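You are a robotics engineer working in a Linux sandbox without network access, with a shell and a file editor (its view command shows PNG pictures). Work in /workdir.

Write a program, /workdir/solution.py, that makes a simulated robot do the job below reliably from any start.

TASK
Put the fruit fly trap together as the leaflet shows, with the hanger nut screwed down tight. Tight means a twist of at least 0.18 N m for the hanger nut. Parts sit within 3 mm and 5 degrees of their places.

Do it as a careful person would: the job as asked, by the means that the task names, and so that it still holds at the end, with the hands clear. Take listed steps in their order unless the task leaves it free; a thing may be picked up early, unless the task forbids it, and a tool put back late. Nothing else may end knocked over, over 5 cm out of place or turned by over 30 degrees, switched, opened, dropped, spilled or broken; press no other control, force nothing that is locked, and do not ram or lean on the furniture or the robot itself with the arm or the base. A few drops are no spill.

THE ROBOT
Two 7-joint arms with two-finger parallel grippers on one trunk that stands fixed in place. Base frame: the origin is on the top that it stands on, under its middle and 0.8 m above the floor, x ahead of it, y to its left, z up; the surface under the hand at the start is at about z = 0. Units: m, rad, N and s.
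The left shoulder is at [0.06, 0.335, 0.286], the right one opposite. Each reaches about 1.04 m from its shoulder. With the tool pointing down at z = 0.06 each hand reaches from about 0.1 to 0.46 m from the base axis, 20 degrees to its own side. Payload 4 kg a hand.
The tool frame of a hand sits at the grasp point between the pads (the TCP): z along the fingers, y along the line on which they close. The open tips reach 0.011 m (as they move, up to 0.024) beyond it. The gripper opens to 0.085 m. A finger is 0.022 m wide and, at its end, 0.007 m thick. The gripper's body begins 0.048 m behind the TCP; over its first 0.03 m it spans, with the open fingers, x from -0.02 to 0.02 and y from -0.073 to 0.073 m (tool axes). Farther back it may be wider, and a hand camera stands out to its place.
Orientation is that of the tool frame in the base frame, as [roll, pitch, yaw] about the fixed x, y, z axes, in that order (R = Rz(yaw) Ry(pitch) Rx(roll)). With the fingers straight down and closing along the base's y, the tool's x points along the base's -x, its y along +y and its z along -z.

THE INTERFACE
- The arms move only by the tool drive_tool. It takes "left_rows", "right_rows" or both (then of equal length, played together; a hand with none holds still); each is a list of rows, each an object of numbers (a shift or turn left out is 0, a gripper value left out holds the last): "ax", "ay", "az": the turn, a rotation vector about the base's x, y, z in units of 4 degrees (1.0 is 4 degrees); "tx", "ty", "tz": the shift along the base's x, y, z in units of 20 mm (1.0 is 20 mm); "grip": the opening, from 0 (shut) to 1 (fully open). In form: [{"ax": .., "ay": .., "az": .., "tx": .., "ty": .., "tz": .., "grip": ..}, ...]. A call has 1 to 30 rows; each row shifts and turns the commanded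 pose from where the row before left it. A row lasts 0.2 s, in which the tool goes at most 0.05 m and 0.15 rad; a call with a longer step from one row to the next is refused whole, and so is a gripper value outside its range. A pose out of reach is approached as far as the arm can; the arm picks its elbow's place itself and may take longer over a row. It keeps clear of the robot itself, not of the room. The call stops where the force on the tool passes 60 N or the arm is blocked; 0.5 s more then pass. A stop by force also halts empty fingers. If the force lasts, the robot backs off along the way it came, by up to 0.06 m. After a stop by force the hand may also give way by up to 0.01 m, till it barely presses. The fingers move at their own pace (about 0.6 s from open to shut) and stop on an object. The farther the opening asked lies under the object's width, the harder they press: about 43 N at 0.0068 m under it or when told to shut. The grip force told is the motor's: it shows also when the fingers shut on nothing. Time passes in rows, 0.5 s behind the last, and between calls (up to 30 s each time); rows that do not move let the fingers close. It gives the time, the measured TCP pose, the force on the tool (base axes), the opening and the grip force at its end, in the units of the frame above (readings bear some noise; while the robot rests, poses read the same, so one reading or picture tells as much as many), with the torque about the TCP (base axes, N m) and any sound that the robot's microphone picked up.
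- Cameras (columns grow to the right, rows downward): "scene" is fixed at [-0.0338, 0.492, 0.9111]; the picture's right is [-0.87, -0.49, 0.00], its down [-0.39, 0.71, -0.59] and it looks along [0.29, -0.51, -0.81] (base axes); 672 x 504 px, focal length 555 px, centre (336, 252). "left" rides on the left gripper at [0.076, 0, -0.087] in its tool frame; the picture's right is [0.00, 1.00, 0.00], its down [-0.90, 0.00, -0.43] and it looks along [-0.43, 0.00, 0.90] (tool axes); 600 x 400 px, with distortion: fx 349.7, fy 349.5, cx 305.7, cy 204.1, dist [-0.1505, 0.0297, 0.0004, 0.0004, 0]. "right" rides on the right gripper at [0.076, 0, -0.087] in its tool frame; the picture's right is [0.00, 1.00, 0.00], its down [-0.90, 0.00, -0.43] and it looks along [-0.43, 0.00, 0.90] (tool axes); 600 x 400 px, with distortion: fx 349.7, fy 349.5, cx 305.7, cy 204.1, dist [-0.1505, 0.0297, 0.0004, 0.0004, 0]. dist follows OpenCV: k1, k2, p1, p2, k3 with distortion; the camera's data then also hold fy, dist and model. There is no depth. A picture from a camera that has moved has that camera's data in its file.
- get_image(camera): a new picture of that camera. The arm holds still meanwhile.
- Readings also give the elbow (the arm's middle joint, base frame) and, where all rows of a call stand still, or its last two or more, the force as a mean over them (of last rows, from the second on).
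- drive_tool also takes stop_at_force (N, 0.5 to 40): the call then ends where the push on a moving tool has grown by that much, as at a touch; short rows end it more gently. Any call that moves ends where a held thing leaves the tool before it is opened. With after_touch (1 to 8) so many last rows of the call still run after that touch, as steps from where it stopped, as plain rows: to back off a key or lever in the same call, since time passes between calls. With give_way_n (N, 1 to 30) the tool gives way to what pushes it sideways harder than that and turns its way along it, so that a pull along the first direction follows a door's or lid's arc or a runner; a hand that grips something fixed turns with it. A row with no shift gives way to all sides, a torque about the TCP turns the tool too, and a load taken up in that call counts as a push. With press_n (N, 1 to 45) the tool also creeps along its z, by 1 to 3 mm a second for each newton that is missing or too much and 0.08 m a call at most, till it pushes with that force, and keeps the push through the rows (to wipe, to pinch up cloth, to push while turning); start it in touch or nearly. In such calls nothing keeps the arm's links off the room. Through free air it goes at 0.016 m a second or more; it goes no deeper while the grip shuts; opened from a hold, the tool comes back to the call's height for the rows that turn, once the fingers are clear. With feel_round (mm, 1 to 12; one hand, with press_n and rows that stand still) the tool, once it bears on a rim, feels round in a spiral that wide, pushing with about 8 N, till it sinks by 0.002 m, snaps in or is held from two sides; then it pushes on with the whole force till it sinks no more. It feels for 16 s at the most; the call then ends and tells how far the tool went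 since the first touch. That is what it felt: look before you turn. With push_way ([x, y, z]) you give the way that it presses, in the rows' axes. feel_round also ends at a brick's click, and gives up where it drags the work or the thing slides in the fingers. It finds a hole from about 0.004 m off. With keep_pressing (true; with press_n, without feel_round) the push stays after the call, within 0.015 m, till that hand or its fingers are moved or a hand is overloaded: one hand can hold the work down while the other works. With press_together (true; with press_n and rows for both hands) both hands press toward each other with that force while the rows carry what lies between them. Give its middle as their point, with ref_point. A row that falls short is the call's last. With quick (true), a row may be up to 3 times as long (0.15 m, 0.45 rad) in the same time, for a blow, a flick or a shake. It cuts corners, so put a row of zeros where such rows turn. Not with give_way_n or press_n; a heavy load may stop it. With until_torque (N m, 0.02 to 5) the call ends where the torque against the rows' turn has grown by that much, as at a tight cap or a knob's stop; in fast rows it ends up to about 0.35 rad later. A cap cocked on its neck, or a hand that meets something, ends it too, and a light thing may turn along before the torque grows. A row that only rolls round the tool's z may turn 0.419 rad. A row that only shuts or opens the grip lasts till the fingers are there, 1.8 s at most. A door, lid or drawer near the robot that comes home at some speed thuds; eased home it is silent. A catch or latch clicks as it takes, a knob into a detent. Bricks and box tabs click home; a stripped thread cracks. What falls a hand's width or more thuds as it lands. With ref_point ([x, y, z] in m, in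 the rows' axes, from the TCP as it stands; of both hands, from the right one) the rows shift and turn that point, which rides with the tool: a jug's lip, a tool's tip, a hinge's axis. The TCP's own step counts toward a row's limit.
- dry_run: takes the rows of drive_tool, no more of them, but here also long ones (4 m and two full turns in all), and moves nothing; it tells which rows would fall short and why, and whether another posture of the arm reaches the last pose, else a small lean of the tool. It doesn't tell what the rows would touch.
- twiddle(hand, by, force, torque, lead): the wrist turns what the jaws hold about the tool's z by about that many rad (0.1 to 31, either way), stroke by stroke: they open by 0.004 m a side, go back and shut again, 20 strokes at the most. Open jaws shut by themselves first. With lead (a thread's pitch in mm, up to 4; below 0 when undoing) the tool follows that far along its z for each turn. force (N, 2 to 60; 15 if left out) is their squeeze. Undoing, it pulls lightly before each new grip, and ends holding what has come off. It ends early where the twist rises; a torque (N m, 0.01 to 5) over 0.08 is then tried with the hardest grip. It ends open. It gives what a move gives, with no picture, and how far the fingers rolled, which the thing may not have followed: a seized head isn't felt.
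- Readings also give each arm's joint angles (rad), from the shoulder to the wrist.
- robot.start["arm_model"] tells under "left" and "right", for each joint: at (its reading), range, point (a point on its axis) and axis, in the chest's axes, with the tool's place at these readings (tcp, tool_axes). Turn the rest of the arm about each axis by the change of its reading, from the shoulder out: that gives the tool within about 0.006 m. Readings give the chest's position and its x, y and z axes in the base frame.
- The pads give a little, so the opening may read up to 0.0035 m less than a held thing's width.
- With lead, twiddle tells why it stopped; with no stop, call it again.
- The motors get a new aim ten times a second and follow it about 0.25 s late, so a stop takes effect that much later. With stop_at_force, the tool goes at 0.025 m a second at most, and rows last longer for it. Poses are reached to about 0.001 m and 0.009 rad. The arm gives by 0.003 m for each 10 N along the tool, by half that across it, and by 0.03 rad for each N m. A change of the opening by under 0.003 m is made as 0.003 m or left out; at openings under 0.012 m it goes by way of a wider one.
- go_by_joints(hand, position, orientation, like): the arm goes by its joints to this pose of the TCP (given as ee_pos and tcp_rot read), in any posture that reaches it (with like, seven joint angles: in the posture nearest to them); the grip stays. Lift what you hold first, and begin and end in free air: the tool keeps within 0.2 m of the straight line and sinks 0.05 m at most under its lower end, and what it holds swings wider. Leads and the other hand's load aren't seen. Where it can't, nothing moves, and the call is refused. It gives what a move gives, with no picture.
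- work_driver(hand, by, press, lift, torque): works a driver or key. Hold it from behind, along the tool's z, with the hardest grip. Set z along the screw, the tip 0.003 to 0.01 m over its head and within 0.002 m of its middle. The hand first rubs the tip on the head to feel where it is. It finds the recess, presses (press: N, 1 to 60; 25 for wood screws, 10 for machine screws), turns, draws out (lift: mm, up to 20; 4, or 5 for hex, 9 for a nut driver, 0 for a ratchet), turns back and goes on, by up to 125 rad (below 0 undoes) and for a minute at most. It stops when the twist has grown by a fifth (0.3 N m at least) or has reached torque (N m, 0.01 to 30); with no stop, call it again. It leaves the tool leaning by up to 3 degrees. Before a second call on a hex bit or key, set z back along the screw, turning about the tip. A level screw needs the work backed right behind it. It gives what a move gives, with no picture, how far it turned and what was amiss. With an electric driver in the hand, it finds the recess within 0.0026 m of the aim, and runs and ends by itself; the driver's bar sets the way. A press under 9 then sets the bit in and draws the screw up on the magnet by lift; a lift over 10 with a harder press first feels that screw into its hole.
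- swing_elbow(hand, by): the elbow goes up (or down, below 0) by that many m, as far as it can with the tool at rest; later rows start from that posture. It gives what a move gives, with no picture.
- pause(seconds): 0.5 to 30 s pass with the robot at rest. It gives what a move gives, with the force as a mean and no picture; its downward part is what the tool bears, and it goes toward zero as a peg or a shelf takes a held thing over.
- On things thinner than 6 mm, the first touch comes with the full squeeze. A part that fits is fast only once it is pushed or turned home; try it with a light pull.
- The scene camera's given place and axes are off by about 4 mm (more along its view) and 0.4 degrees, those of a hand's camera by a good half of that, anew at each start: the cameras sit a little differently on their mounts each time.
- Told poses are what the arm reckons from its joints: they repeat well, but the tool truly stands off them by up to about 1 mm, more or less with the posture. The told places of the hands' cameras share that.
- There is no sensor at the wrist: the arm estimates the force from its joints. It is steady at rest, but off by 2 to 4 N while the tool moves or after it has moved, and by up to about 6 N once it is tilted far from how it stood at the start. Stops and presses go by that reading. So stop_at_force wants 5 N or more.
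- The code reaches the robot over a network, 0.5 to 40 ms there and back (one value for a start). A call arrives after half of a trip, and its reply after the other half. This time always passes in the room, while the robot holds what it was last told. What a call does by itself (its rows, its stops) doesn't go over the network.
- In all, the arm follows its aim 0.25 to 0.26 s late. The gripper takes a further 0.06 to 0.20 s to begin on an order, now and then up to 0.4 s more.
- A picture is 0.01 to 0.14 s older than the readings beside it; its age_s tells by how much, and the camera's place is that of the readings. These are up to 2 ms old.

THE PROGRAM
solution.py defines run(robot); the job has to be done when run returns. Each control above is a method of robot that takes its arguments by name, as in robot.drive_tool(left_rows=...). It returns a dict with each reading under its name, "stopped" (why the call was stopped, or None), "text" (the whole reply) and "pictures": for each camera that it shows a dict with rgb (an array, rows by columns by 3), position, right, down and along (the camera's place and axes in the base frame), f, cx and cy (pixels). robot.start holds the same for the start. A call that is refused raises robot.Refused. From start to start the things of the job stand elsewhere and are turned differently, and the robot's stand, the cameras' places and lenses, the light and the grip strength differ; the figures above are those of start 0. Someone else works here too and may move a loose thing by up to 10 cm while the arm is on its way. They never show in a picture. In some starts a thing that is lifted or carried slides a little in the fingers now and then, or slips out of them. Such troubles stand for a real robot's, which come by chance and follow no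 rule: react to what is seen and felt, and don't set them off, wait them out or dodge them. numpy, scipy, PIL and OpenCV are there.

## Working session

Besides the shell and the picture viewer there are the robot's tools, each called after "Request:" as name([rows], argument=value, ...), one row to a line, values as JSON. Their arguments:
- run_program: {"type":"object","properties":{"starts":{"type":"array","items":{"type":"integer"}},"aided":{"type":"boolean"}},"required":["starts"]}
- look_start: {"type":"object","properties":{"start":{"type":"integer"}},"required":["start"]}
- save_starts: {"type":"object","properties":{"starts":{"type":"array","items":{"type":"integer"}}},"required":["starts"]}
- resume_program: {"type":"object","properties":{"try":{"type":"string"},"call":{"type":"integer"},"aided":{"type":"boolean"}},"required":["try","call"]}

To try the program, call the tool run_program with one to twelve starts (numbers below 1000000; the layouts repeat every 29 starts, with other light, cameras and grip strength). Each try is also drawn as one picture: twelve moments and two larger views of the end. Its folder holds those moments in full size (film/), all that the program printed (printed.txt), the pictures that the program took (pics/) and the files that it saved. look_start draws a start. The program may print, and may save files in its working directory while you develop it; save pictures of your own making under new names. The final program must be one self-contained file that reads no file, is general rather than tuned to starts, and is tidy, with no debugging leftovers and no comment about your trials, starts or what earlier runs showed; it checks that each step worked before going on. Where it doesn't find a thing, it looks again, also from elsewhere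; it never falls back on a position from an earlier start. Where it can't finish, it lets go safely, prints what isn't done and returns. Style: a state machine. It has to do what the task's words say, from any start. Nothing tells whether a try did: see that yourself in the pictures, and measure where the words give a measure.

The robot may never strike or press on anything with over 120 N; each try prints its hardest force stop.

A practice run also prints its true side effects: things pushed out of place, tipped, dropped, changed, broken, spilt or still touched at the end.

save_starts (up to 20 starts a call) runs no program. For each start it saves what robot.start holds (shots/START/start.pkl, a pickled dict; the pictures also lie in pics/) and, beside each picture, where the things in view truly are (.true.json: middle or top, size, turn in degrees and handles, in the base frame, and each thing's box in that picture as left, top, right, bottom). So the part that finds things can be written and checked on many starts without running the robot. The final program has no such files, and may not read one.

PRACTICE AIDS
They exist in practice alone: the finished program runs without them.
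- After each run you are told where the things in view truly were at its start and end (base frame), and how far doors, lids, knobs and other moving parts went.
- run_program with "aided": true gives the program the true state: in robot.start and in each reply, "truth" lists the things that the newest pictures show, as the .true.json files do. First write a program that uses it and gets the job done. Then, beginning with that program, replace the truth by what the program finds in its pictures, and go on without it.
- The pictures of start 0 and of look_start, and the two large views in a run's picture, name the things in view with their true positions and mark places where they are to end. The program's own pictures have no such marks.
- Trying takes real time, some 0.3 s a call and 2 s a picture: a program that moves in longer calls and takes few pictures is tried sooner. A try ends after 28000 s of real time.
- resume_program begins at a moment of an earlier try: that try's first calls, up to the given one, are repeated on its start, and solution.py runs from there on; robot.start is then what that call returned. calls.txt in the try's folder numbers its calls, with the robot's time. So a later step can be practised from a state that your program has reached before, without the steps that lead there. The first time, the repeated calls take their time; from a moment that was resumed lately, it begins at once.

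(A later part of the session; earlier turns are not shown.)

```bash
cd /workdir; cat src/a_geometry.py src/b_shapes.py src/c_vision.py
```

```text
"""Assembles the fruit fly trap: threads its parts onto the base's rod and screws the nut tight.

The parts are turned bodies, so each is found and measured by fitting the outline of its profile
to the edges in the hand cameras' pictures. Grips and arm postures are chosen by reach and
clearance. A state machine takes one part after the other and checks every step.
"""
import copy
import math
from collections import namedtuple
from enum import Enum

import cv2
import numpy as np
from scipy.spatial.transform import Rotation

MM = 0.001
OPEN = 0.085
UP = np.array([0.0, 0.0, 1.0])
BOARD_HALF, BOARD_TOP = np.array([0.095, 0.38]), 0.015
HEADINGS = np.arange(0, 360, 15)
SPINS = Rotation.from_euler("z", HEADINGS[:, None], degrees=True).as_matrix()


# ---------------------------------------------------------------- geometry

class Pose(namedtuple("Pose", "p R")):
    """A frame, or an array of frames: origin p and axes as the columns of R."""

    def __matmul__(self, other):
        return Pose(self.p + (self.R @ other.p[..., None])[..., 0], self.R @ other.R)

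    def inverse(self):
        back = np.swapaxes(self.R, -1, -2)
        return Pose(-(back @ self.p[..., None])[..., 0], back)

    def place(self, points):
        return points @ np.swapaxes(self.R, -1, -2) + self.p[..., None, :]

    def at(self, height):
        return self.p + height * self.R[..., 2]

    def shifted(self, by):
        return Pose(self.p + by, self.R)

    def pick(self, index):
        return Pose(self.p[index], self.R[index])

    def near(self, other, distance, angle):
        return ((np.linalg.norm(self.p - other.p, axis=-1) < distance)
                & (np.linalg.norm(turn_between(self.R, other.R), axis=-1) < angle))

    def tilt(self):
        return math.degrees(math.acos(np.clip(self.R[2, 2], -1, 1)))


def stacked(poses):
    return Pose(np.array([pose.p for pose in poses]), np.array([pose.R for pose in poses]))


def unit(v):
    return v / np.maximum(np.linalg.norm(v, axis=-1, keepdims=True), 1e-12)


def turn(vector):
    return Rotation.from_rotvec(vector).as_matrix()


def turn_between(start, end):
    return Rotation.from_matrix(end @ np.swapaxes(start, -1, -2)).as_rotvec()


def euler(axes, *degrees):
    return Rotation.from_euler(axes, degrees, degrees=True).as_matrix().reshape(3, 3)


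def hand_axes(heading, lean):
    """Tool axes with the fingers down, leaning by `lean` degrees toward the camera's side."""
    return euler("ZYX", heading, -lean, 180)


def heading_of(axes):
    return math.degrees(math.atan2(axes[0, 1], -axes[1, 1]))


def wrapped(degrees):
    return (degrees + 180) % 360 - 180


def fingertip(opening):
    """How far the fingertips reach beyond the TCP at this opening."""
    return math.sqrt(0.0572 ** 2 - (0.0371 - (OPEN - max(opening, 0.011)) / 2) ** 2) - 0.0326


# ---------------------------------------------------------------- the parts

# How each material differs from the grey surroundings in RGB: not at all where that depends on the light.
TINTS = {
    "ground": (0, 0, 0), "red": (1, -0.5, -0.5), "green": (-0.2, 0.4, -0.2), "yellow": (0.5, 0.5, -1),
    "purple": (0.15, -0.35, 0.2), "black": (-0.3, -0.3, -0.3), "steel": (0, 0, 0), "grid": (0, 0, 0), "clear": (0, 0, 0),
}
MATERIALS = list(TINTS)
TINT_TABLE = np.array(list(TINTS.values()))

Outline = namedtuple("Outline", "points tangents tints")


class Shape:
    """A turned body, given as (material, polygon of (radius, height) in mm) sections."""

    def __init__(self, *sections, eye=None):
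        self.sections, self.eye = sections, eye
        sides = [(*a, *b, MATERIALS.index(material), section) for section, (material, polygon) in enumerate(sections)
                 for a, b in zip(polygon, polygon[1:] + polygon[:1]) if a[0] or b[0]]
        table = np.array(sides, float)
        self.r0, self.z0, self.r1, self.z1 = table[:, :4].T * MM
        self.material = table[:, 4].astype(int)
        self.material[(self.material == MATERIALS.index("grid")) & (self.r0 == self.r1)] = MATERIALS.index("black")
        self.solid = self.material != MATERIALS.index("clear")
        self.slope = np.arctan2(self.z1 - self.z0, self.r1 - self.r0)
        self.radius = self.r0.max()
        self.height = (eye[0] + eye[1] + eye[2]) * MM if eye else self.z0.max()
        rings = [(r, z, m, s, a) for r, z, m, s in zip(self.r0, self.z0, self.material, table[:, 5]) if r > 0
                 for a in np.linspace(0, 2 * np.pi, int(np.clip(1500 * r, 14, 56)), endpoint=False)]
        r, z, self.ring_material, self.ring_section, angle = np.array(rings).T
        self.ring_points = np.column_stack([r * np.cos(angle), r * np.sin(angle), z])
        self.bulk = np.vstack([self.ring_points, self.height * UP])
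        self.ring_tangents = np.column_stack([-np.sin(angle), np.cos(angle), 0 * z])

    def raised(self, height):
        return [(material, [(r, z + height / MM) for r, z in polygon]) for material, polygon in self.sections]

    def reversed(self, pose):
        """The pose in which the turned body takes the same room, end for end."""
        return pose @ Pose(self.z0.max() * UP, euler("x", 180))

    def _hits(self, eye, rays, piercing=False):
        """For each ray, the distance to the first side and that side's index (-1: none); piercing rays pass clear sides."""
        rise = self.z1 - self.z0
        flat = np.abs(rise) < 1e-9
        k = (self.r1 - self.r0) / np.where(flat, 1, rise)
        dx, dy, dz = rays.T[:, :, None]
        r_eye = self.r0 + k * (eye[2] - self.z0)
        a = dx * dx + dy * dy - (k * dz) ** 2
        b = eye[0] * dx + eye[1] * dy - r_eye * k * dz
        c = eye[0] ** 2 + eye[1] ** 2 - r_eye ** 2
        with np.errstate(invalid="ignore", divide="ignore"):
            root = np.sqrt(b * b - a * c)
            t = np.where(flat, (self.z0 - eye[2]) / dz, [(-b - root) / a, (-b + root) / a])
            share = np.where(flat, (np.hypot(eye[0] + t * dx, eye[1] + t * dy) - self.r0) / (self.r1 - self.r0),
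                             (eye[2] + t * dz - self.z0) / rise)
            t = np.where((t > 0) & (share >= 0) & (share <= 1) & (self.solid | ~np.c_[piercing]), t, np.inf).min(0)
        distance = t.min(1)
        return distance, np.where(np.isfinite(distance), t.argmin(1), -1)

    def _flanks(self, eye):
        """Points on the lines along which the cylinders and cones turn away from the eye."""
        found = [np.empty((0, 7))]
        for r0, z0, r1, z1, material in zip(self.r0, self.z0, self.r1, self.z1, self.material):
            if abs(z1 - z0) < 6 * MM:
                continue
            cosine = (r0 + (r1 - r0) * (eye[2] - z0) / (z1 - z0)) / max(math.hypot(*eye[:2]), 1e-9)
            if abs(cosine) < 0.97:
                count = int(min(abs(z1 - z0) / (3 * MM), 16) * math.hypot(*unit(eye)[:2])) + 2
                share = (np.arange(count)[:, None] + 0.5) / count
                for angle in math.atan2(eye[1], eye[0]) + np.array([-1, 1]) * math.acos(cosine):
                    a, b = (np.array([r * math.cos(angle), r * math.sin(angle), z]) for r, z in ((r0, z0), (r1, z1)))
                    found.append(np.c_[a + share * (b - a), np.tile([*unit(b - a), material], (count, 1))])
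        return np.vstack(found)

    def _eye_outline(self, eye):
        """Both edges of the ring that stands on the nut in its x-z plane."""
        height, radius, wire = np.array(self.eye) * MM
        angle = np.radians(np.arange(-30, 211, 6))
        middle = np.column_stack([radius * np.cos(angle), 0 * angle, height + radius * np.sin(angle)])
        along = np.column_stack([-np.sin(angle), 0 * angle, np.cos(angle)])
        side = np.cross(unit(middle - eye), along)
        evenly = np.unique(np.linalg.norm(side, axis=1).cumsum() // 3, return_index=True)[1]
        middle, along, side = middle[evenly], along[evenly], unit(side[evenly])
        points, along = np.vstack([middle - wire * side, middle + wire * side]), np.vstack([along, -along])
        distance, behind = self._hits(eye, unit(points - eye))
        gaps = np.linalg.norm(np.cross(middle[None] - eye, unit(points - eye)[:, None]), axis=2).min(1)
        seen = (distance > np.linalg.norm(points - eye, axis=1)) & (gaps > 0.8 * wire)
        tints = np.where(behind[:, None] < 0, TINTS["black"], 0.0)
        return points[seen], along[seen], tints[seen]

    def outline(self, eye):
        """The edges seen from the eye (in the body's frame), with the change of tint across each."""
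        flanks = self._flanks(eye)
        points, tangents = np.vstack([self.ring_points, flanks[:, :3]]), np.vstack([self.ring_tangents, flanks[:, 3:6]])
        clear = np.r_[self.ring_material, flanks[:, 6]] == MATERIALS.index("clear")
        side = 0.2 * MM * unit(np.cross(points - eye, tangents))
        (far_a, a), (far_b, b) = (self._hits(eye, unit(points + s * side - eye), clear) for s in (-1, 1))
        seen = np.maximum(far_a, far_b) > np.linalg.norm(points - eye, axis=1) - MM
        material_a, material_b = (np.where(i < 0, 0, self.material[i]) for i in (a, b))
        alike = (material_a == material_b) & ((a < 0) | (np.abs(np.sin(self.slope[a] - self.slope[b])) < 0.2))
        tints = np.where(clear[:, None], 0.0, TINT_TABLE[material_b] - TINT_TABLE[material_a])
        keep = seen & (clear | ~alike)
        parts = [(points[keep], tangents[keep], tints[keep])] + ([self._eye_outline(eye)] if self.eye else [])
        points, tangents, tints = (np.vstack(column) for column in zip(*parts))
        return Outline(points, tangents, unit(tints))


def tube(inner, outer, bottom, top):
    return [(inner, bottom), (outer, bottom), (outer, top), (inner, top)]


# A way to hold a part: the hand's lean from the part's axis (degrees), the height on the part and
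# the distance from its axis of the point held, how far behind the fingertips that point lies,
# the part's width there, the opening with which the fingers go round it, the hand's roll (degrees)
# away from closing across the axis, and which of the tool's axes has to lie about level.
Grip = namedtuple("Grip", "lean height aside depth width opening roll level", defaults=(0, 1))
FINGERTIPS = Grip(0, 0.0, 0.0, 0.0, 0.0, 0.0)

# How a part shows from above: its colour or pattern, at which height and between which radii.
Cue = namedtuple("Cue", "kind level inner outer")

# seat: the height of its foot above the base's when it is in place.  short: how far above its seat
# the hand stops lowering it.  tilts: how it may come to rest.  sure, seated: the support that its
# outline needs to be believed where it lies about, and on its seat.  grips: those with which it
# can go onto the rod.  handling: those with which it can only be moved or stood up.
Part = namedtuple("Part", "name shape seat short tilts cues sure seated grips handling two_ended", defaults=((), (), False))


def grips(leans, *millimetres):
    return tuple(Grip(lean, *np.array(millimetres) * MM) for lean in leans)


def endwise(length, depth=4):
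    """The grips on both ends of a part that lies on its flank."""
    return tuple(Grip(90, *np.array([length / 2, 0, depth, length, length + 15]) * MM, roll) for roll in (90, -90))


def by_the_rim(lean, height, reach, thickness):
    """The grips on both faces of a disc's rim, the fingertips `reach` short of its axis."""
    return tuple(Grip(lean, *np.array([height, 0, -reach, thickness, thickness + 24]) * MM, roll, 0) for roll in (90, -90))


BASE = Part(
    "base", Shape(("red", [(0, 0), (48.9, 0), (48.9, 35.5), (46.3, 35.5), (46.3, 29.5), (42.3, 29.5), (41, 3), (9, 3),
                           (9, 16), (0, 16)]), ("steel", tube(0, 3.7, 16, 157))),
    seat=0.0, short=0.0, tilts=(0,), cues=[Cue("red", 0.025, 0, 0.049)], sure=0.45, seated=0.27)
STRAINER = Part(
    "strainer disc", Shape(("grid", tube(4.3, 10.3, 0, 24)),
                           *(("grid", tube(r - 1.3, r + 1.3, 0, 2.6)) for r in (16.2, 23.6, 31.1, 38.7))),
    seat=0.016, short=0.004, tilts=(0, 14, 144, 180), cues=[Cue("rings", 0.002, 0.013, 0.041)], sure=0.3, seated=0.33,
    grips=grips((37, 46), 21, 0, 10, 20.5, 40),
    handling=grips((18, 0, -18), 18, 0, 8, 20.5, 40) + by_the_rim(90, 1.3, 24, 2.6))
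HOLDER = Part(
    "lure holder", Shape(("yellow", [(4.4, 0), (20.7, 0), (20.7, 20), (17.8, 20), (17.8, 2.8), (4.4, 2.8)])),
    seat=0.04, short=0.0, tilts=(0, 35, 90, 145, 180), cues=[Cue("yellow", 0.012, 0, 0.021)], sure=0.45, seated=0.35,
    grips=grips((37, 46, 55), 16, 0, 9, 42, 60),
    handling=grips((18, 0, -18, -35, 70, 90, 110), 14, 0, 7, 42, 60) + grips((128, 137, 146), 6, 0, 7, 42, 60) + endwise(20))
RING = Part(
    "lure ring", Shape(("purple", [(4.3, 0), (14.2, 0), (15, 0.8), (15, 31.2), (14.2, 32), (4.3, 32)])),
    seat=0.043, short=0.007, tilts=(0, 45, 90), cues=[Cue("purple", 0.018, 0, 0.017)], sure=0.36, seated=0.38,
    grips=grips((37, 46, 55), 27, 0, 8, 29.5, 48),
    handling=grips((18, 0, -18, -35, 68, 90, -60, -75), 22, 0, 6, 29.5, 46) + endwise(32), two_ended=True)
SLEEVE = Part(
    "sleeve", Shape(("clear", tube(41.8, 44.4, 0, 68))),
    seat=0.03, short=0.0, tilts=(0, 10, 90), cues=[Cue("rings", 0.068, 0.04, 0.046), Cue("haze", 0.04, 0.035, 0.07)],
    sure=0.36, seated=0.47, grips=grips((22,), 58, 43.6, 9, 4.5, 22) + grips((22,), 58, -43.6, 9, 4.5, 22),
    handling=grips((0, 34), 58, 43.6, 9, 4.5, 22) + grips((0, 34), 58, -43.6, 9, 4.5, 22) + endwise(68, -30), two_ended=True)
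PLATE = Part(
    "entry plate", Shape(("red", [(4.3, 0), (41, 0), (41, 7.5), (48, 7.5), (48, 9), (12.6, 9), (12.6, 32), (4.3, 32)])),
    seat=0.092, short=0.0, tilts=(0, 12, 147, 180), cues=[Cue("red", 0.01, 0, 0.048)], sure=0.5, seated=0.45,
    grips=grips((37, 46), 28, 0, 10, 25, 44),
    handling=grips((18, 0, -18), 25, 0, 8, 25, 44) + by_the_rim(90, 4.5, 27, 9))
SHIELD = Part(
    "rain shield", Shape(("green", [(4.3, 14), (55, 0), (57.8, 0), (57.8, 2.2), (11.6, 16.2), (11.6, 36), (4.3, 36)])),
    seat=0.11, short=0.0, tilts=(0, 10, 144, 180), cues=[Cue("green", 0.008, 0, 0.058)], sure=0.35, seated=0.35,
    grips=grips((37, 46), 33, 0, 10, 24.5, 44),
    handling=grips((18, 0, -18), 31, 0, 8, 24.5, 44) + by_the_rim(107, 18, 42, 2.8))
NUT = Part(
    "hanger nut", Shape(("black", [(4, 0), (13.9, 0), (13.9, 16), (12, 17.8), (0, 17.8), (0, 12), (4, 12)]), eye=(26, 8.5, 2.3)),
    seat=0.146, short=0.007, tilts=(0, 90, 118), cues=[Cue("dark", 0.014, 0, 0.016)], sure=0.55, seated=0.4,
    grips=grips((0,), 27, 0, 8, 4.8, 38),
    handling=(grips((55, 64, -26, -35), 14.5, 0, 6, 27.4, 43)
              + grips((77, 90, 105, 120, 133, 145, -60, -75, -90, -108, -125), 9, 0, 5, 27.4, 41) + endwise(36.8)))
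SLEEVE_RIM = Shape(("clear", [(41.8, 68), (44.4, 68)]))
ORDER = (STRAINER, HOLDER, RING, SLEEVE, PLATE, SHIELD, NUT)
DISCS = (STRAINER, PLATE, SHIELD)


# ---------------------------------------------------------------- seeing

# A finger as boxes: half thickness, from and to outward of its pad, from and to behind its tip.
FINGER_BOXES = np.array([(12, -0.5, 9.5, 45, -1.5), (12, 0, 16, 45, 10), (15, 0, 25, 62, 37), (12, 15, 38, 90, 45),
                         (12, 30, 58, 95, 52), (21, -1, 22, 95, 52)]) * MM


def told_camera(picture):
    return Pose(np.array(picture["position"]), np.column_stack([picture[k] for k in ("right", "down", "along")]))


class Sight:
    """What a hand's camera takes in from one place, with its own fingers in the way."""

    def __init__(self, picture, camera, hand, opening):
        self.picture, self.camera, self.hand, self.opening = picture, camera, hand, opening
        self.focal = np.array([picture["f"], picture.get("fy", picture["f"])])
        self.centre = np.array([picture["cx"], picture["cy"]]) - 0.5
        self.lens = np.array(picture.get("dist", np.zeros(5)), float)
        self.size = np.array(picture["rgb"].shape[1::-1])
        self.hidden = np.zeros(self.size[::-1], np.uint8)

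    def without(self, things):
        """The same sight, less the parts of the picture that these (shape, pose) pairs cover."""
        rest = copy.copy(self)
        rest.hidden = self.hidden.copy()
        for shape, pose in things:
            pixels = self.project(pose.place(shape.ring_points)).astype(np.int32)
            for section in np.unique(shape.ring_section[shape.ring_material != MATERIALS.index("clear")]):
                hull = cv2.convexHull(pixels[shape.ring_section == section])
                cv2.fillConvexPoly(rest.hidden, hull, 1)
                cv2.polylines(rest.hidden, [hull], True, 1, 8)
        return rest

    def project(self, points):
        seen = (points - self.camera.p) @ self.camera.R
        x, y = np.moveaxis(seen[..., :2] / np.maximum(seen[..., 2:], 0.01), -1, 0)
        k1, k2, p1, p2, k3 = self.lens
        r2 = np.minimum(x * x + y * y, 2.0)
        gain = 1 + r2 * (k1 + r2 * (k2 + r2 * k3))
        bent = [x * gain + 2 * p1 * x * y + p2 * (r2 + 2 * x * x), y * gain + p1 * (r2 + 2 * y * y) + 2 * p2 * x * y]
        return np.stack(bent, -1) * self.focal + self.centre

    def shows(self, points):
        """Which points lie in the picture and not behind a finger."""
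        pixels = self.project(points)
        seen = ((pixels > 4) & (pixels < self.size - 5)).all(-1) & (sample(self.hidden, pixels) == 0)
        eye, ends = (self.camera.p - self.hand.p) @ self.hand.R, (points - self.hand.p) @ self.hand.R
        half, tip = self.opening / 2, fingertip(self.opening)
        for side in (-1, 1):
            for thick, inner, outer, back, front in FINGER_BOXES:
                box = np.array([(-thick, side * (half + inner), tip - back), (thick, side * (half + outer), tip - front)])
                with np.errstate(divide="ignore", invalid="ignore"):
                    a, b = ((corner - eye) / (ends - eye) for corner in box)
                seen &= np.minimum(a, b).max(-1) > np.minimum(np.maximum(a, b).min(-1), 1.05)
        return seen

    def edges_of(self, shape, pose):
        """The shape's visible edge points, their normals in the picture and the tints across them."""
        outline = shape.outline((self.camera.p - pose.p) @ pose.R)
        points = pose.place(outline.points)
        seen = self.shows(points)
        along = unit(self.project(points + 1e-4 * outline.tangents @ pose.R.T) - self.project(points))
        return outline.points[seen], (along[:, ::-1] * (-1, 1))[seen], outline.tints[seen]


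class View(Sight):
    """A sight with its picture."""

    def __init__(self, picture, camera, hand, opening):
        super().__init__(picture, camera, hand, opening)
        rgb = picture["rgb"].astype(np.float32)
        cast = np.median((rgb[::4, ::4] + 1) / (rgb[::4, ::4].mean(2, keepdims=True) + 1), axis=(0, 1))
        self.smooth = cv2.GaussianBlur(rgb / np.clip(cast, 0.9, 1.1), (0, 0), 0.7)
        self.lifted = 20 * np.sqrt(self.smooth + 5)
        self.tones = np.log(cv2.GaussianBlur(self.smooth, (0, 0), 2) + 10)

    def contrast(self, pixels, normals, tints, reach):
        """The expected kind of colour step across each edge point, in grey levels."""
        a, b = (sample(self.lifted, pixels + s * reach * normals) for s in (-1, 1))
        step = b - a
        plain = 0.6 * np.linalg.norm(step, axis=-1)
        return np.where(tints.any(-1), np.maximum((step * tints).sum(-1), 0), plain)


def sample(image, pixels):
    grid = pixels.reshape(-1, pixels.shape[-2], 2).astype(np.float32)
    values = cv2.remap(image, grid, None, cv2.INTER_LINEAR, borderMode=cv2.BORDER_REPLICATE)
    return values.reshape(pixels.shape[:-1] + image.shape[2:])


def strength(contrast):
    return contrast ** 2 / (contrast ** 2 + 7.0 ** 2)


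def nearest_edges(view, pixels, normals, tints, spread):
    """Along each normal, the distance to the likeliest edge and that edge's strength."""
    offsets = np.arange(-2.5 * spread - 1, 2.5 * spread + 1.01, 0.5)
    line = pixels[:, None] + offsets[:, None] * normals[:, None]
    sideways = (normals[:, ::-1] * (-1, 1))[:, None]
    profile = sum(view.contrast(line + s * sideways, normals[:, None], tints[:, None], 0.9) for s in (-1, 0, 1)) / 3
    before, here, after = profile[:, :-2], profile[:, 1:-1], profile[:, 2:]
    merit = np.sqrt(here) * ((here >= before) & (here > after)) * np.exp(-0.5 * (offsets[1:-1] / spread) ** 2)
    best = np.arange(len(pixels)), merit.argmax(1)
    fraction = 0.25 * (before - after)[best] / np.minimum((before - 2 * here + after)[best], -1e-6)
    return offsets[1:-1][best[1]] + np.clip(fraction, -0.25, 0.25), strength(here[best]) * (merit[best] > 0)


# support: the share of the outline that has an edge under it.  evidence: also grows with the
# outline's length.  mount: how the camera sits off its told place, where that was left free.
Fit = namedtuple("Fit", "pose support evidence mount", defaults=(None,))
NOTHING = Fit(None, 0.0, -np.inf)


def fit(views, shape, pose, slack, frame=np.eye(3), spreads=(4, 3, 2, 1.5, 1, 1)):
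    """Moves the pose till the outline lies on the pictures' edges.

    slack gives how far it may be off: three shifts (m) and three turns (degrees) in `frame`,
    and after them, to calibrate the camera, the same for its mount.
    """
    scale = np.reshape(slack, (-1, 2, 3)) * [[1], [math.pi / 180]]
    count, pivot = scale.size, pose.at(shape.height / 2)

    def moved(change):
        (shift, spin), *mount = scale * change.reshape(scale.shape)
        spin = turn(frame @ spin)
        return (Pose(pivot + frame @ shift + spin @ (pose.p - pivot), spin @ pose.R),
                *(Pose(shift, turn(spin)) for shift, spin in mount))

    def apparent(view, poses, mounts=None):
        return poses if mounts is None else view.camera @ (view.camera @ mounts).inverse() @ poses

    change = np.zeros(count)
    for spread in spreads:
        found = []
        trials = [stacked(poses) for poses in zip(*map(moved, change + 0.01 * np.eye(count + 1, count, -1)))]
        for view in views:
            poses = apparent(view, *trials)
            points, normals, tints = view.edges_of(shape, poses.pick(0))
            if len(points):
                pixels = view.project(poses.place(points))
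                slopes = ((pixels[1:] - pixels[0]) * normals).sum(-1).T / 0.01
                found.append(np.column_stack([*nearest_edges(view, pixels[0], normals, tints, spread),
                                              np.where(tints.any(1), 1.0, 0.5), slopes]))
        if sum(map(len, found)) < 15:
            return NOTHING._replace(pose=pose)
        found = np.vstack(found)
        (offsets, strengths, worth), slopes = found[:, :3].T, found[:, 3:]
        step = np.zeros(count)
        for _ in range(4):
            agree = strengths * worth / (1 + ((offsets - slopes @ step) / (0.6 * spread)) ** 2) ** 2
            weighted = slopes.T * agree * 300 * len(views) / worth.sum() / spread
            step = np.linalg.solve(weighted @ slopes + np.eye(count), weighted @ offsets - change)
        change += step
    backed = strengths * np.exp(-0.5 * (offsets - slopes @ step) ** 2)
    best, *mount = moved(change)
    return Fit(best, np.average(backed, weights=worth), worth @ (backed - 0.3), *mount)
```

```bash
cd /workdir; cat src/d_find.py src/e_arm.py
```

```text
# ---------------------------------------------------------------- finding

CELL = 0.0015


def shift_grid(across, step, axes=np.eye(3)[:2]):
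    line = np.arange(-math.ceil(across / step), math.ceil(across / step) + 1) * step
    return np.stack(np.meshgrid(line, line), -1).reshape(-1, 2) @ axes


def scan(views, shape, pose, across, axes=np.eye(3)[:2]):
    """The best of the places near this pose, the turn left as it is."""
    pixel = min(np.linalg.norm(pose.p - view.camera.p) / view.focal[0] for view in views)
    shifts, supports = shift_grid(across, 2.2 * pixel, axes), []
    for view in views:
        points, normals, tints = view.edges_of(shape, pose)
        if len(points) >= 15:
            thinned = slice(None, None, len(points) // 200 + 1)
            pixels = view.project(pose.place(points[thinned]) + shifts[:, None])
            contrast = view.contrast(pixels, normals[thinned], tints[thinned], 1.5)
            supports.append(np.average(strength(contrast / 2), 1, np.where(tints[thinned].any(1), 1.0, 0.5)))
    if not supports:
        return NOTHING._replace(pose=pose)
    support = np.mean(supports, 0)
    return Fit(pose.shifted(shifts[support.argmax()]), support.max(), 0.0)


def ring_kernel(inner, outer):
    reach = math.ceil(outer / CELL)
    x, y = np.mgrid[-reach:reach + 1, -reach:reach + 1] * CELL
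    ring = (np.hypot(x, y) >= inner) & (np.hypot(x, y) <= outer)
    return (ring / ring.sum()).astype(np.float32), np.arctan2(y, x).astype(np.float32)


def cue_map(rgb, seen, cue):
    """How much each cell of a picture from straight above looks like the middle of a part."""
    grey = rgb.mean(2)
    if cue.kind == "rings":
        dx, dy = (cv2.Sobel(grey, cv2.CV_32F, *order, scale=0.25) for order in ((0, 1), (1, 0)))
        edge, way = strength(np.hypot(dx, dy)) * seen, 2 * np.arctan2(dy, dx)
        ring, bearing = ring_kernel(cue.inner, cue.outer)
        return 2 * sum(cv2.filter2D(edge * wave(way), -1, ring * wave(2 * bearing)) for wave in (np.cos, np.sin))
    if cue.kind == "haze":
        green = np.log((rgb[..., 1] + 10) / (rgb[..., 0] + 10))
        green = np.clip((green - np.median(green[seen > 0.5]) if (seen > 0.5).any() else 0 * green) / 0.04, -0.5, 1) * seen
        inside, round_it = (cv2.filter2D(green, -1, ring_kernel(*radii)[0]) for radii in ((0, cue.inner), (0.8 * cue.outer, cue.outer)))
        return inside - round_it
    if cue.kind == "dark":
        level = np.log(grey + 10)
        disc = (ring_kernel(0, 1.5 * cue.outer)[0] > 0).astype(np.uint8)
        likely = np.clip(cv2.morphologyEx(level, cv2.MORPH_BLACKHAT, disc) / 0.7, 0, 1.3)
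    else:
        chroma = rgb - grey[..., None]
        hue = unit(chroma) @ unit(np.array(TINTS[cue.kind]) - np.mean(TINTS[cue.kind]))
        likely = np.clip((hue - 0.75) / 0.15, 0, 1) * np.clip(np.linalg.norm(chroma, axis=2) / (grey + 30) / 0.12 - 0.5, 0, 1)
    return cv2.GaussianBlur((likely * seen).astype(np.float32), (0, 0), 0.5 * cue.outer / CELL)


def likely_places(views, cue, bench, low, high):
    """A few places between these corners where the cue is strongest."""
    xs, ys = (np.arange(a - 0.04, b + 0.04, CELL) for a, b in zip(low, high))
    cells = np.stack(np.meshgrid(xs, ys, [BOARD_TOP + cue.level], indexing="ij"), -1)[:, :, 0]
    seen = [cv2.resize(view.shows(cells[::3, ::3]).astype(np.float32), cells.shape[1::-1]) for view in views]
    heat = sum(cue_map(sample(view.smooth, view.project(cells)), mask, cue) for view, mask in zip(views, seen))
    heat /= np.maximum(cv2.GaussianBlur(sum(seen), (0, 0), 0.5 * cue.outer / CELL), 1)
    peaks = (heat == cv2.dilate(heat, np.ones((15, 15)))) & (heat > 0.2)
    peaks &= ((cells[..., :2] > low) & (cells[..., :2] < high)).all(-1)
    peaks[peaks] = bench.may_hold(cells[peaks])
    order = np.argsort(-heat[peaks])[:4]
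    return cells[peaks][order[heat[peaks][order] > 0.5 * heat[peaks].max(initial=0)]]


def resting(shape, axes, xy, level):
    """The pose in which a shape with these axes rests on the level, its middle over xy."""
    middle = axes[:, 2] * shape.height / 2
    return Pose(np.r_[xy[:2] - middle[:2], level - (shape.ring_points @ axes[2]).min()], axes)


def settled(axes):
    """These axes, turned the short way till the z axis stands upright or lies level."""
    tilt = math.acos(np.clip(axes[2, 2], -1, 1))
    return turn(unit(np.cross(UP, axes[:, 2])) * (round(tilt / (math.pi / 2)) * math.pi / 2 - tilt)) @ axes


def landed(shape, pose, level=BOARD_TOP):
    """The pose on its foot or flank that a shape takes from this one."""
    return resting(shape, settled(pose.R), pose.at(shape.height / 2), level)


def resting_axes(part, tilt):
    """The ways in which a part may lie about at this tilt."""
    ends = 180 if part.two_ended and tilt == 90 else 360
    bearings = range(0, ends, 15 if tilt == 90 else 30 if tilt > 90 else 45) if tilt % 180 else (0,)
    spins = range(30, 181, 60 if tilt else 30) if part.shape.eye else (0,)
    return [euler("ZYZ", bearing, tilt, spin) for bearing in bearings for spin in spins]


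def measure(views, part, pose, bench):
    """Fits a part freely, and again on its foot or flank where it may well rest like that."""
    spin = 20 if part.shape.eye else 0.01
    tilt = 8 if len(part.tilts) > 1 else 0.3
    free = fit(views, part.shape, pose, (0.004, 0.004, 0.004, tilt, tilt, spin), pose.R)
    rest = 90 * round(free.pose.tilt() / 90)
    if abs(rest - free.pose.tilt()) > 20:
        return free
    foot = free.pose.place(part.shape.ring_points)[:, 2].min()
    level = min(bench.levels(free.pose.at(part.shape.height / 2)), key=lambda level: abs(level - foot))
    rested = landed(part.shape, free.pose, level)
    if rest == 90:
        frame = np.column_stack([rested.R[:, 2], np.cross(UP, rested.R[:, 2]), UP])
        flat = fit(views, part.shape, rested, (0.004, 0.004, 0.0003, spin, 0.1, 8), frame)
    else:
        flat = fit(views, part.shape, rested, (0.004, 0.004, 0.0003, 0.01, 0.01, spin))
    return flat if flat.support > 0.8 * free.support else free


def veiled(view, shape, pose):
    """The share of a clear shape's silhouette along which the picture is a little greener inside, and not much darker."""
    hull = cv2.convexHull(view.project(pose.place(shape.ring_points)).astype(np.int32))
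    rim = np.argwhere(cv2.polylines(np.zeros_like(view.hidden), [hull], True, 1) > view.hidden)[:, ::-1]
    if len(rim) < 50:
        return 0.0
    middle = view.project(pose.at(shape.height / 2))
    inside, outside = (sample(view.tones, middle + scale * (rim - middle)) for scale in (0.88, 1.1))
    step = inside - outside
    return np.mean((step[:, 1] - step[:, 0] > 0.005) & (step.mean(1) > -0.2))


def ribbed(view, shape, pose):
    """How strongly the flank that faces the camera is striped along the axis, from -1 (smooth) to 1 (knurled)."""
    eye = unit((view.camera.p - pose.p) @ pose.R)
    if abs(eye[2]) > 0.93:
        return 0.0
    angles = math.atan2(eye[1], eye[0]) + np.radians(np.arange(-60, 61, 2.5))
    flank = shape.radius * np.c_[np.cos(angles), np.sin(angles), 0 * angles] + np.linspace(3, 13, 9)[:, None, None] * MM * UP
    shades = np.log(sample(view.picture["rgb"], view.project(pose.place(flank))).mean((0, 2)) + 10)[None]
    ripple = np.median(np.abs(shades - cv2.GaussianBlur(shades, (0, 0), 2.5)))
    return np.clip(np.log((ripple + 0.002) / 0.017), -1, 1)


def judged(views, part, found):
    """Weighs in the surface where edges alone deceive: those of the lying sleeve are faint, and shadows resemble the nut."""
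    if part is NUT:
        gain = 0.09 * max(ribbed(view, part.shape, found.pose) for view in views)
    elif part is SLEEVE and abs(found.pose.tilt() - 90) < 45:
        gain = 0.6 * (np.mean([veiled(view, part.shape, found.pose) for view in views]) - 0.55)
    else:
        return found
    return found._replace(support=found.support + gain)


def examine(views, part, place, bench, starts=None):
    """The best account of the part at about this place: however it may lie, or starting from these poses."""
    shape = part.shape
    views = [view for view in views if view.shows(place + shift_grid(shape.radius, 0.005)).mean() > 0.4]
    if not views:
        return NOTHING

    def scanned(axes, level):
        pose, ray = resting(shape, axes, place, level), place - np.mean([view.camera.p for view in views], 0)
        slip = ray * (pose.at(min(place[2] - BOARD_TOP, shape.height))[2] - place[2]) / ray[2]
        return judged(views, part, scan(views, shape, pose.shifted(slip * (1, 1, 0)), 0.014))

    def likeliest(tilt, level):
        tried = sorted((scanned(axes, level) for axes in resting_axes(part, tilt)), key=lambda found: -found.support)
        return [found.pose for found in tried[:2 + len(tried) // 10]]

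    def best_from(poses, worth, *fits):
        fits = [*fits, *(judged(views, part, measure(views, part, pose, bench)) for pose in poses)]
        return max((found for found in fits if bench.may_bear(shape, found.pose)), default=NOTHING,
                   key=lambda found: getattr(found, worth) * (1.1 if abs(wrapped(4 * found.pose.tilt())) < 4 else 1))

    starts = starts or [pose for tilt in part.tilts for level in bench.levels(place) for pose in likeliest(tilt, level)]
    best = best_from(starts, "support")
    if best is NOTHING:
        return best
    alike = [best.pose @ Pose(np.zeros(3), euler("z", spin)) for spin in (range(0, 180, 30) if shape.eye else (0,))]
    best = best_from(alike + [shape.reversed(pose) for pose in alike if 20 < pose.tilt() < 160], "evidence" if shape.eye else "support", best)
    points = best.pose.place(shape.ring_points)
    share = max(view.shows(points).mean() for view in views)
    doubts = (len(views) == 1) + (points.mean(0)[0] > bench.back(points.mean(0)) - 0.008)
    return best._replace(support=best.support * min(share / 0.7, 1) * 0.85 ** doubts)


def search(views, part, bench, last=None):
    """The best account of the part anywhere, or near the pose in which it was last; the same pose counts for more."""
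    low, high = (last.p[:2] - 0.13, last.p[:2] + 0.13) if last else bench.extent()
    fits = [examine(views, part, place, bench) for cue in part.cues if views
            for place in likely_places(views, cue, bench, low, high)]
    if last:
        half = part.shape.height / 2
        fits = [found._replace(support=found.support / 0.75) if np.linalg.norm(found.pose.at(half) - last.at(half)) < 0.006 else found
                for found in [*fits, examine(views, part, last.at(half), bench, [last])] if found.pose]
    return max(fits, key=lambda found: found.support, default=NOTHING)


def in_the_hand(view, shape, pose):
    """The best account of a held part that may have slid or pivoted between the pads since it was in this pose."""
    hand = view.hand
    pivoted = [hand @ Pose(np.zeros(3), euler("y", angle)) @ hand.inverse() @ pose for angle in (0, -4, 4, -8, 8, -13, 13)]
    slid = [scan([view], shape, start.shifted(-by * MM * UP), 0.004, hand.R.T[::2]).pose for start in pivoted for by in (-6, 0, 5, 10)]

    def merit(found):
        moved = np.linalg.norm(found.pose.at(0.8 * shape.height) - pose.at(0.8 * shape.height))
        turned = np.linalg.norm(turn_between(pose.R, found.pose.R))
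        return found.support * (1 - 15 * moved - 0.03 * turned / shape.radius)

    return max((fit([view], shape, start, (0.0015, 0.0007, 0.0015, 0.5, 3.0, 0.5), hand.R) for start in pivoted + slid), key=merit)


def in_place(part, pose, trap):
    return np.abs(pose.p - trap.at(part.seat)).max() < 0.003 and pose.tilt() < 4


def on_the_rod(views, part, trap):
    """The best account of the part on its seat, stuck above it or cocked, the seat given the benefit of the doubt."""
    shape = part.shape
    slack = (0.0007, 0.0007, 0.0015, 0.6, 0.6, 15 if shape.eye else 0.01)
    fits = [fit(views, shape, Pose(trap.at(part.seat + lift), euler("z", spin)), slack)
            for lift in (0, 0.006, 0.012) for spin in (range(0, 180, 30) if shape.eye else (0,))]
    for tilt in (8, 15, 24) if part is SLEEVE else ():
        for spin in SPINS[::3]:
            cocked = resting(shape, spin @ euler("y", tilt), trap.p, trap.p[2] + part.seat - tilt * 0.4 * MM)
            fits.append(fit(views, shape, scan(views, shape, cocked, 0.01).pose, (0.003, 0.003, 0.003, 4, 4, 0.01), cocked.R))
    if part is SLEEVE:  # its foot lies among the base's edges, so only its top rim tells that it is there
        fits = [found._replace(support=fit(views, SLEEVE_RIM, found.pose, (0.0002,) * 3 + (0.01,) * 3, spreads=(1,)).support)
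                for found in fits]
    return max(fits, key=lambda found: found.support * (1.15 if in_place(part, found.pose, trap) else 1))


def board_middle(views, guess):
    """Where the board's outline, dark against the bench, fits best near this guess."""
    middle, shifts = np.r_[guess[:2], BOARD_TOP], np.arange(-0.11, 0.11, 0.002)
    for axis in (0, 1):
        across, along = np.eye(3)[axis], np.eye(3)[1 - axis]
        lines = middle + np.linspace(-0.9, 0.9, 40)[:, None] * BOARD_HALF[1 - axis] * along + shifts[:, None, None] * across
        score = np.zeros(len(shifts))
        for view in views:
            for side in (-1, 1):
                inner, outer = (lines + side * (BOARD_HALF[axis] + gap) * across for gap in (-0.004, 0.004))
                dark, light = (np.log(sample(view.smooth, view.project(line)).mean(-1) + 10) for line in (inner, outer))
                score += (np.clip(light - dark, 0, 0.4) * view.shows(inner) * view.shows(outer)).sum(1)
        middle += across * np.average(shifts, weights=score >= 0.9 * score.max())
    return middle[:2]



# ---------------------------------------------------------------- the arms

class Trouble(Exception):
    """A step did not come off."""


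class Chain:
    """One arm's kinematics, worked out for many postures at once."""

    def __init__(self, model, chest):
        self.rest, self.limits = np.array(model["at"]), np.array(model["range"])
        self.points, self.axes = np.array(model["point"]) + chest, unit(np.array(model["axis"]))
        self.tool = Pose(np.array(model["tcp"]) + chest, np.array(model["tool_axes"]).T)
        self.shoulder = np.r_[self.points[0, :2], self.points[1, 2]]
        self.upper, self.fore = (np.linalg.norm(self.points[i + 2] - self.points[i]) for i in (1, 3))
        self.hand = (self.tool.p - self.points[5]) @ self.tool.R[:, 2]
        self.sense = np.sign(self.axes[0, 2])

    def forward(self, joints):
        """The tool's poses, and the joints' points and axes."""
        frame, points, axes = Pose(np.zeros(3), np.eye(3)), [], []
        for point, axis, angle in zip(self.points, self.axes, (joints - self.rest).T):
            spin = turn(angle[:, None] * axis)
            frame = frame @ Pose(point - spin @ point, spin)
            points.append(frame.p + frame.R @ point)
            axes.append(frame.R @ axis)
        return frame @ self.tool, np.stack(points, 1), np.stack(axes, 1)

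    def _guess(self, goals):
        """Postures with the elbow straight up over the line from shoulder to wrist."""
        span = goals.at(-self.hand) - self.shoulder
        length = np.clip(np.linalg.norm(span, axis=1), 0.25, self.upper + self.fore - 0.01)
        bearing = np.arctan2(span[:, 1], span[:, 0])
        raised = np.arccos((self.upper ** 2 + length ** 2 - self.fore ** 2) / (2 * self.upper * length))
        joints = np.zeros((len(span), 7))
        joints[:, 0] = self.sense * bearing
        joints[:, 1] = np.arccos(unit(span)[:, 2]) - raised
        joints[:, 3] = np.arccos((length ** 2 - self.upper ** 2 - self.fore ** 2) / (2 * self.upper * self.fore))
        joints[:, 5] = 0.7
        heading = np.arctan2(goals.R[:, 0, 1], -goals.R[:, 1, 1])
        joints[:, 6] = self.sense * np.radians(wrapped(np.degrees(heading - bearing)))
        return joints

    def solve(self, goals, guess=None):
        """Postures for these tool poses, and the strain of each (inf where out of reach)."""
        joints = self._guess(goals) if guess is None else guess.copy()
        middle, half = self.limits.mean(1), np.diff(self.limits).ravel() / 2
        for iteration in range(36):
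            tool, points, axes = self.forward(joints)
            miss = np.c_[goals.p - tool.p, 0.3 * turn_between(tool.R, goals.R)]
            columns = np.concatenate([np.cross(axes, tool.p[:, None] - points), 0.3 * axes], 2)
            rows = np.swapaxes(columns, 1, 2)
            wish = -0.3 * ((joints - middle) / half) ** 7
            wish[:, :3] += 0.6 * np.cross(axes[:, :3], points[:, 3:4] - points[:, :3])[..., 2]
            wish *= iteration < 26
            left = miss[..., None] - rows @ wish[..., None]
            step = wish + (columns @ np.linalg.solve(rows @ columns + 2e-4 * np.eye(6), left))[..., 0]
            step *= np.minimum(1, 0.4 / np.abs(step).max(1, keepdims=True).clip(1e-9))
            joints = np.clip(joints + step, self.limits[:, 0] + 0.08, self.limits[:, 1] - 0.08)
        strain = (((joints - middle) / (0.92 * half)) ** 10).sum(1) + 10 * np.maximum(0.45 - points[:, 3, 2], 0)
        strain += 1.5 * np.exp(-(joints[:, 5] / 0.4) ** 2)
        strain += 150 * np.maximum(0.19 - np.linalg.norm(points[:, 5, :2] - self.shoulder[:2] * (1, -1), axis=1), 0)
        return joints, np.where(np.linalg.norm(miss, axis=1) < 0.002, strain, np.inf)


class Arm:
    """One arm with its gripper and camera. `aim` is the pose last ordered, `pose` the one measured."""

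    TRAVEL_HEIGHT = 0.265

    def __init__(self, robot, name):
        self.robot, self.name = robot, name
        self.chain = Chain(robot.start["arm_model"][name], np.array(robot.start["chest position"]))
        self._read(robot.start)
        self.aim, self.mount_error = self.pose, Pose(np.zeros(3), np.eye(3))
        self.picture = robot.start["pictures"][name]
        self.mount = self.pose.inverse() @ told_camera(self.picture)
        self.side = np.sign(self.chain.shoulder[1])
        self.parking = Pose(np.array([0.1, 0.6 * self.side, 0.38]), hand_axes(0, 0))

    @property
    def parked(self):
        return np.linalg.norm(self.pose.p - self.parking.p) < 0.01

    def _read(self, reply):
        told = {key[len(self.name) + 1:]: value for key, value in reply.items() if key.startswith(self.name + "_")}
        self.pose = Pose(np.array(told["ee_pos"]), Rotation.from_euler("xyz", told["tcp_rot"]).as_matrix())
        self.joints, self.opening = np.array(told["joint angles"]), told["opening"]
        self.force, self.torque = np.array(told["contact_force"]), np.array(told["torque"])

    def drive(self, rows, **options):
        """Plays rows; tells why they were stopped, or None."""
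        for first in range(0, len(rows), 30):
            reply = self.robot.drive_tool(**{self.name + "_rows": rows[first:first + 30]}, **options)
            self._read(reply)
            if reply["stopped"] or "press_n" in options:
                self.aim = self.pose
            if reply["stopped"]:
                return reply["stopped"]
        return None

    def slide(self, *goals, step=0.04, **options):
        """Goes through the poses in straight lines, as far as it gets; tells why it was stopped, or None."""
        rows = []
        for goal in goals:
            shift, spin = goal.p - self.aim.p, turn_between(self.aim.R, goal.R)
            count = max(math.ceil(max(np.linalg.norm(shift) / step, np.linalg.norm(spin) / 0.13)), 1)
            rows += [row(shift / count, spin / count)] * count
            self.aim = goal
        stopped = self.drive(rows + [{}], **options)
        if not self.pose.near(self.aim, 0.003, 0.03):
            self.aim = self.pose
        return stopped

    def head_for(self, *goals, **options):
        """As slide, where nothing may get in the way."""
        stopped = self.slide(*goals, **options)
        if stopped:
            raise Trouble(f"the {self.name} arm was stopped: {stopped}")

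    def reach(self, *goals, **options):
        """As head_for, where it has to get all the way."""
        self.head_for(*goals, **options)
        self.confirm(goals[-1])

    def confirm(self, goal, distance=0.005, angle=0.05):
        if not self.pose.near(goal, distance, angle):
            raise Trouble(f"the {self.name} arm fell short of its goal")

    def creep(self, goal, step=0.005, force=6):
        """Goes slowly toward the pose till it is stopped twice at the same place; tells whether it was."""
        stops = []
        while self.slide(goal, step=step, stop_at_force=force):
            if len(stops) == 2 or any(self.pose.near(stop, 0.003, 0.1) for stop in stops):
                return True
            stops.append(self.pose)
        self.confirm(goal)
        return False

    def lower(self, distance, step=0.005):
        return self.creep(self.aim.shifted(-distance * UP), step)

    def twist(self, degrees, press, **options):
        """Turns clockwise about the vertical while pressing down; tells why it was stopped, or None."""
        count = math.ceil(degrees / 10)
        return self.drive([row(np.zeros(3), -math.radians(degrees / count) * UP)] * count + [{}], press_n=press, **options)

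    def high(self, pose):
        return pose.shifted(np.maximum(self.TRAVEL_HEIGHT - pose.p[..., 2:], 0) * UP)

    def rise(self):
        if self.aim.p[2] < self.TRAVEL_HEIGHT - 0.005:
            self.head_for(self.high(self.aim), step=0.025)

    def swing(self, goal, posture):
        """Goes by the joints into this posture, or by rows that turn the hand the same way round."""
        start = self.aim
        try:
            reply = self.robot.go_by_joints(hand=self.name, position=goal.p.tolist(), like=posture.tolist(),
                                            orientation=Rotation.from_matrix(goal.R).as_euler("xyz").tolist())
        except self.robot.Refused:
            share = np.linspace(0, 1, 9)[1:-1, None]
            swept = self.chain.forward(self.joints + share * (posture - self.joints))[0].R
            self.head_for(*map(Pose, start.p + share * (goal.p - start.p), swept), goal)
        else:
            self._read(reply)
            self.aim = goal if np.linalg.norm(self.pose.p - goal.p) < 0.003 else self.pose
            if reply["stopped"]:
                self.slide(self.pose.shifted(0.04 * unit(start.p - self.pose.p)), step=0.02)
                raise Trouble(f"the {self.name} arm was stopped: {reply['stopped']}")
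        self.confirm(goal, 0.03, 0.2)

    def grip(self, opening):
        self.drive([{"grip": opening / OPEN}])

    def holds(self, grip):
        return -0.0035 < self.opening - grip.width < 0.0025

    def look(self):
        picture = self.robot.get_image(camera=self.name)["pictures"][self.name]
        return View(picture, told_camera(picture) @ self.mount_error, self.pose, self.opening)

    def would_see(self, hand, points):
        """The share of these points that the camera would show with the open hand in this pose."""
        return Sight(self.picture, hand @ self.mount, hand, OPEN).shows(points).mean()

    def facing(self, target, height, axes, pixel):
        """The hand's pose at this height that puts the target at this place in the picture (in focal lengths)."""
        ray, start = axes @ self.mount.R @ np.r_[pixel, 1], target - axes @ self.mount.p
        return Pose(start + ray * (height - start[..., 2:]) / ray[..., 2:], axes)


def row(shift, spin):
    values = np.r_[shift / 0.02, np.degrees(spin) / 4]
    return dict(zip(("tx", "ty", "tz", "ax", "ay", "az"), values.tolist()))
```

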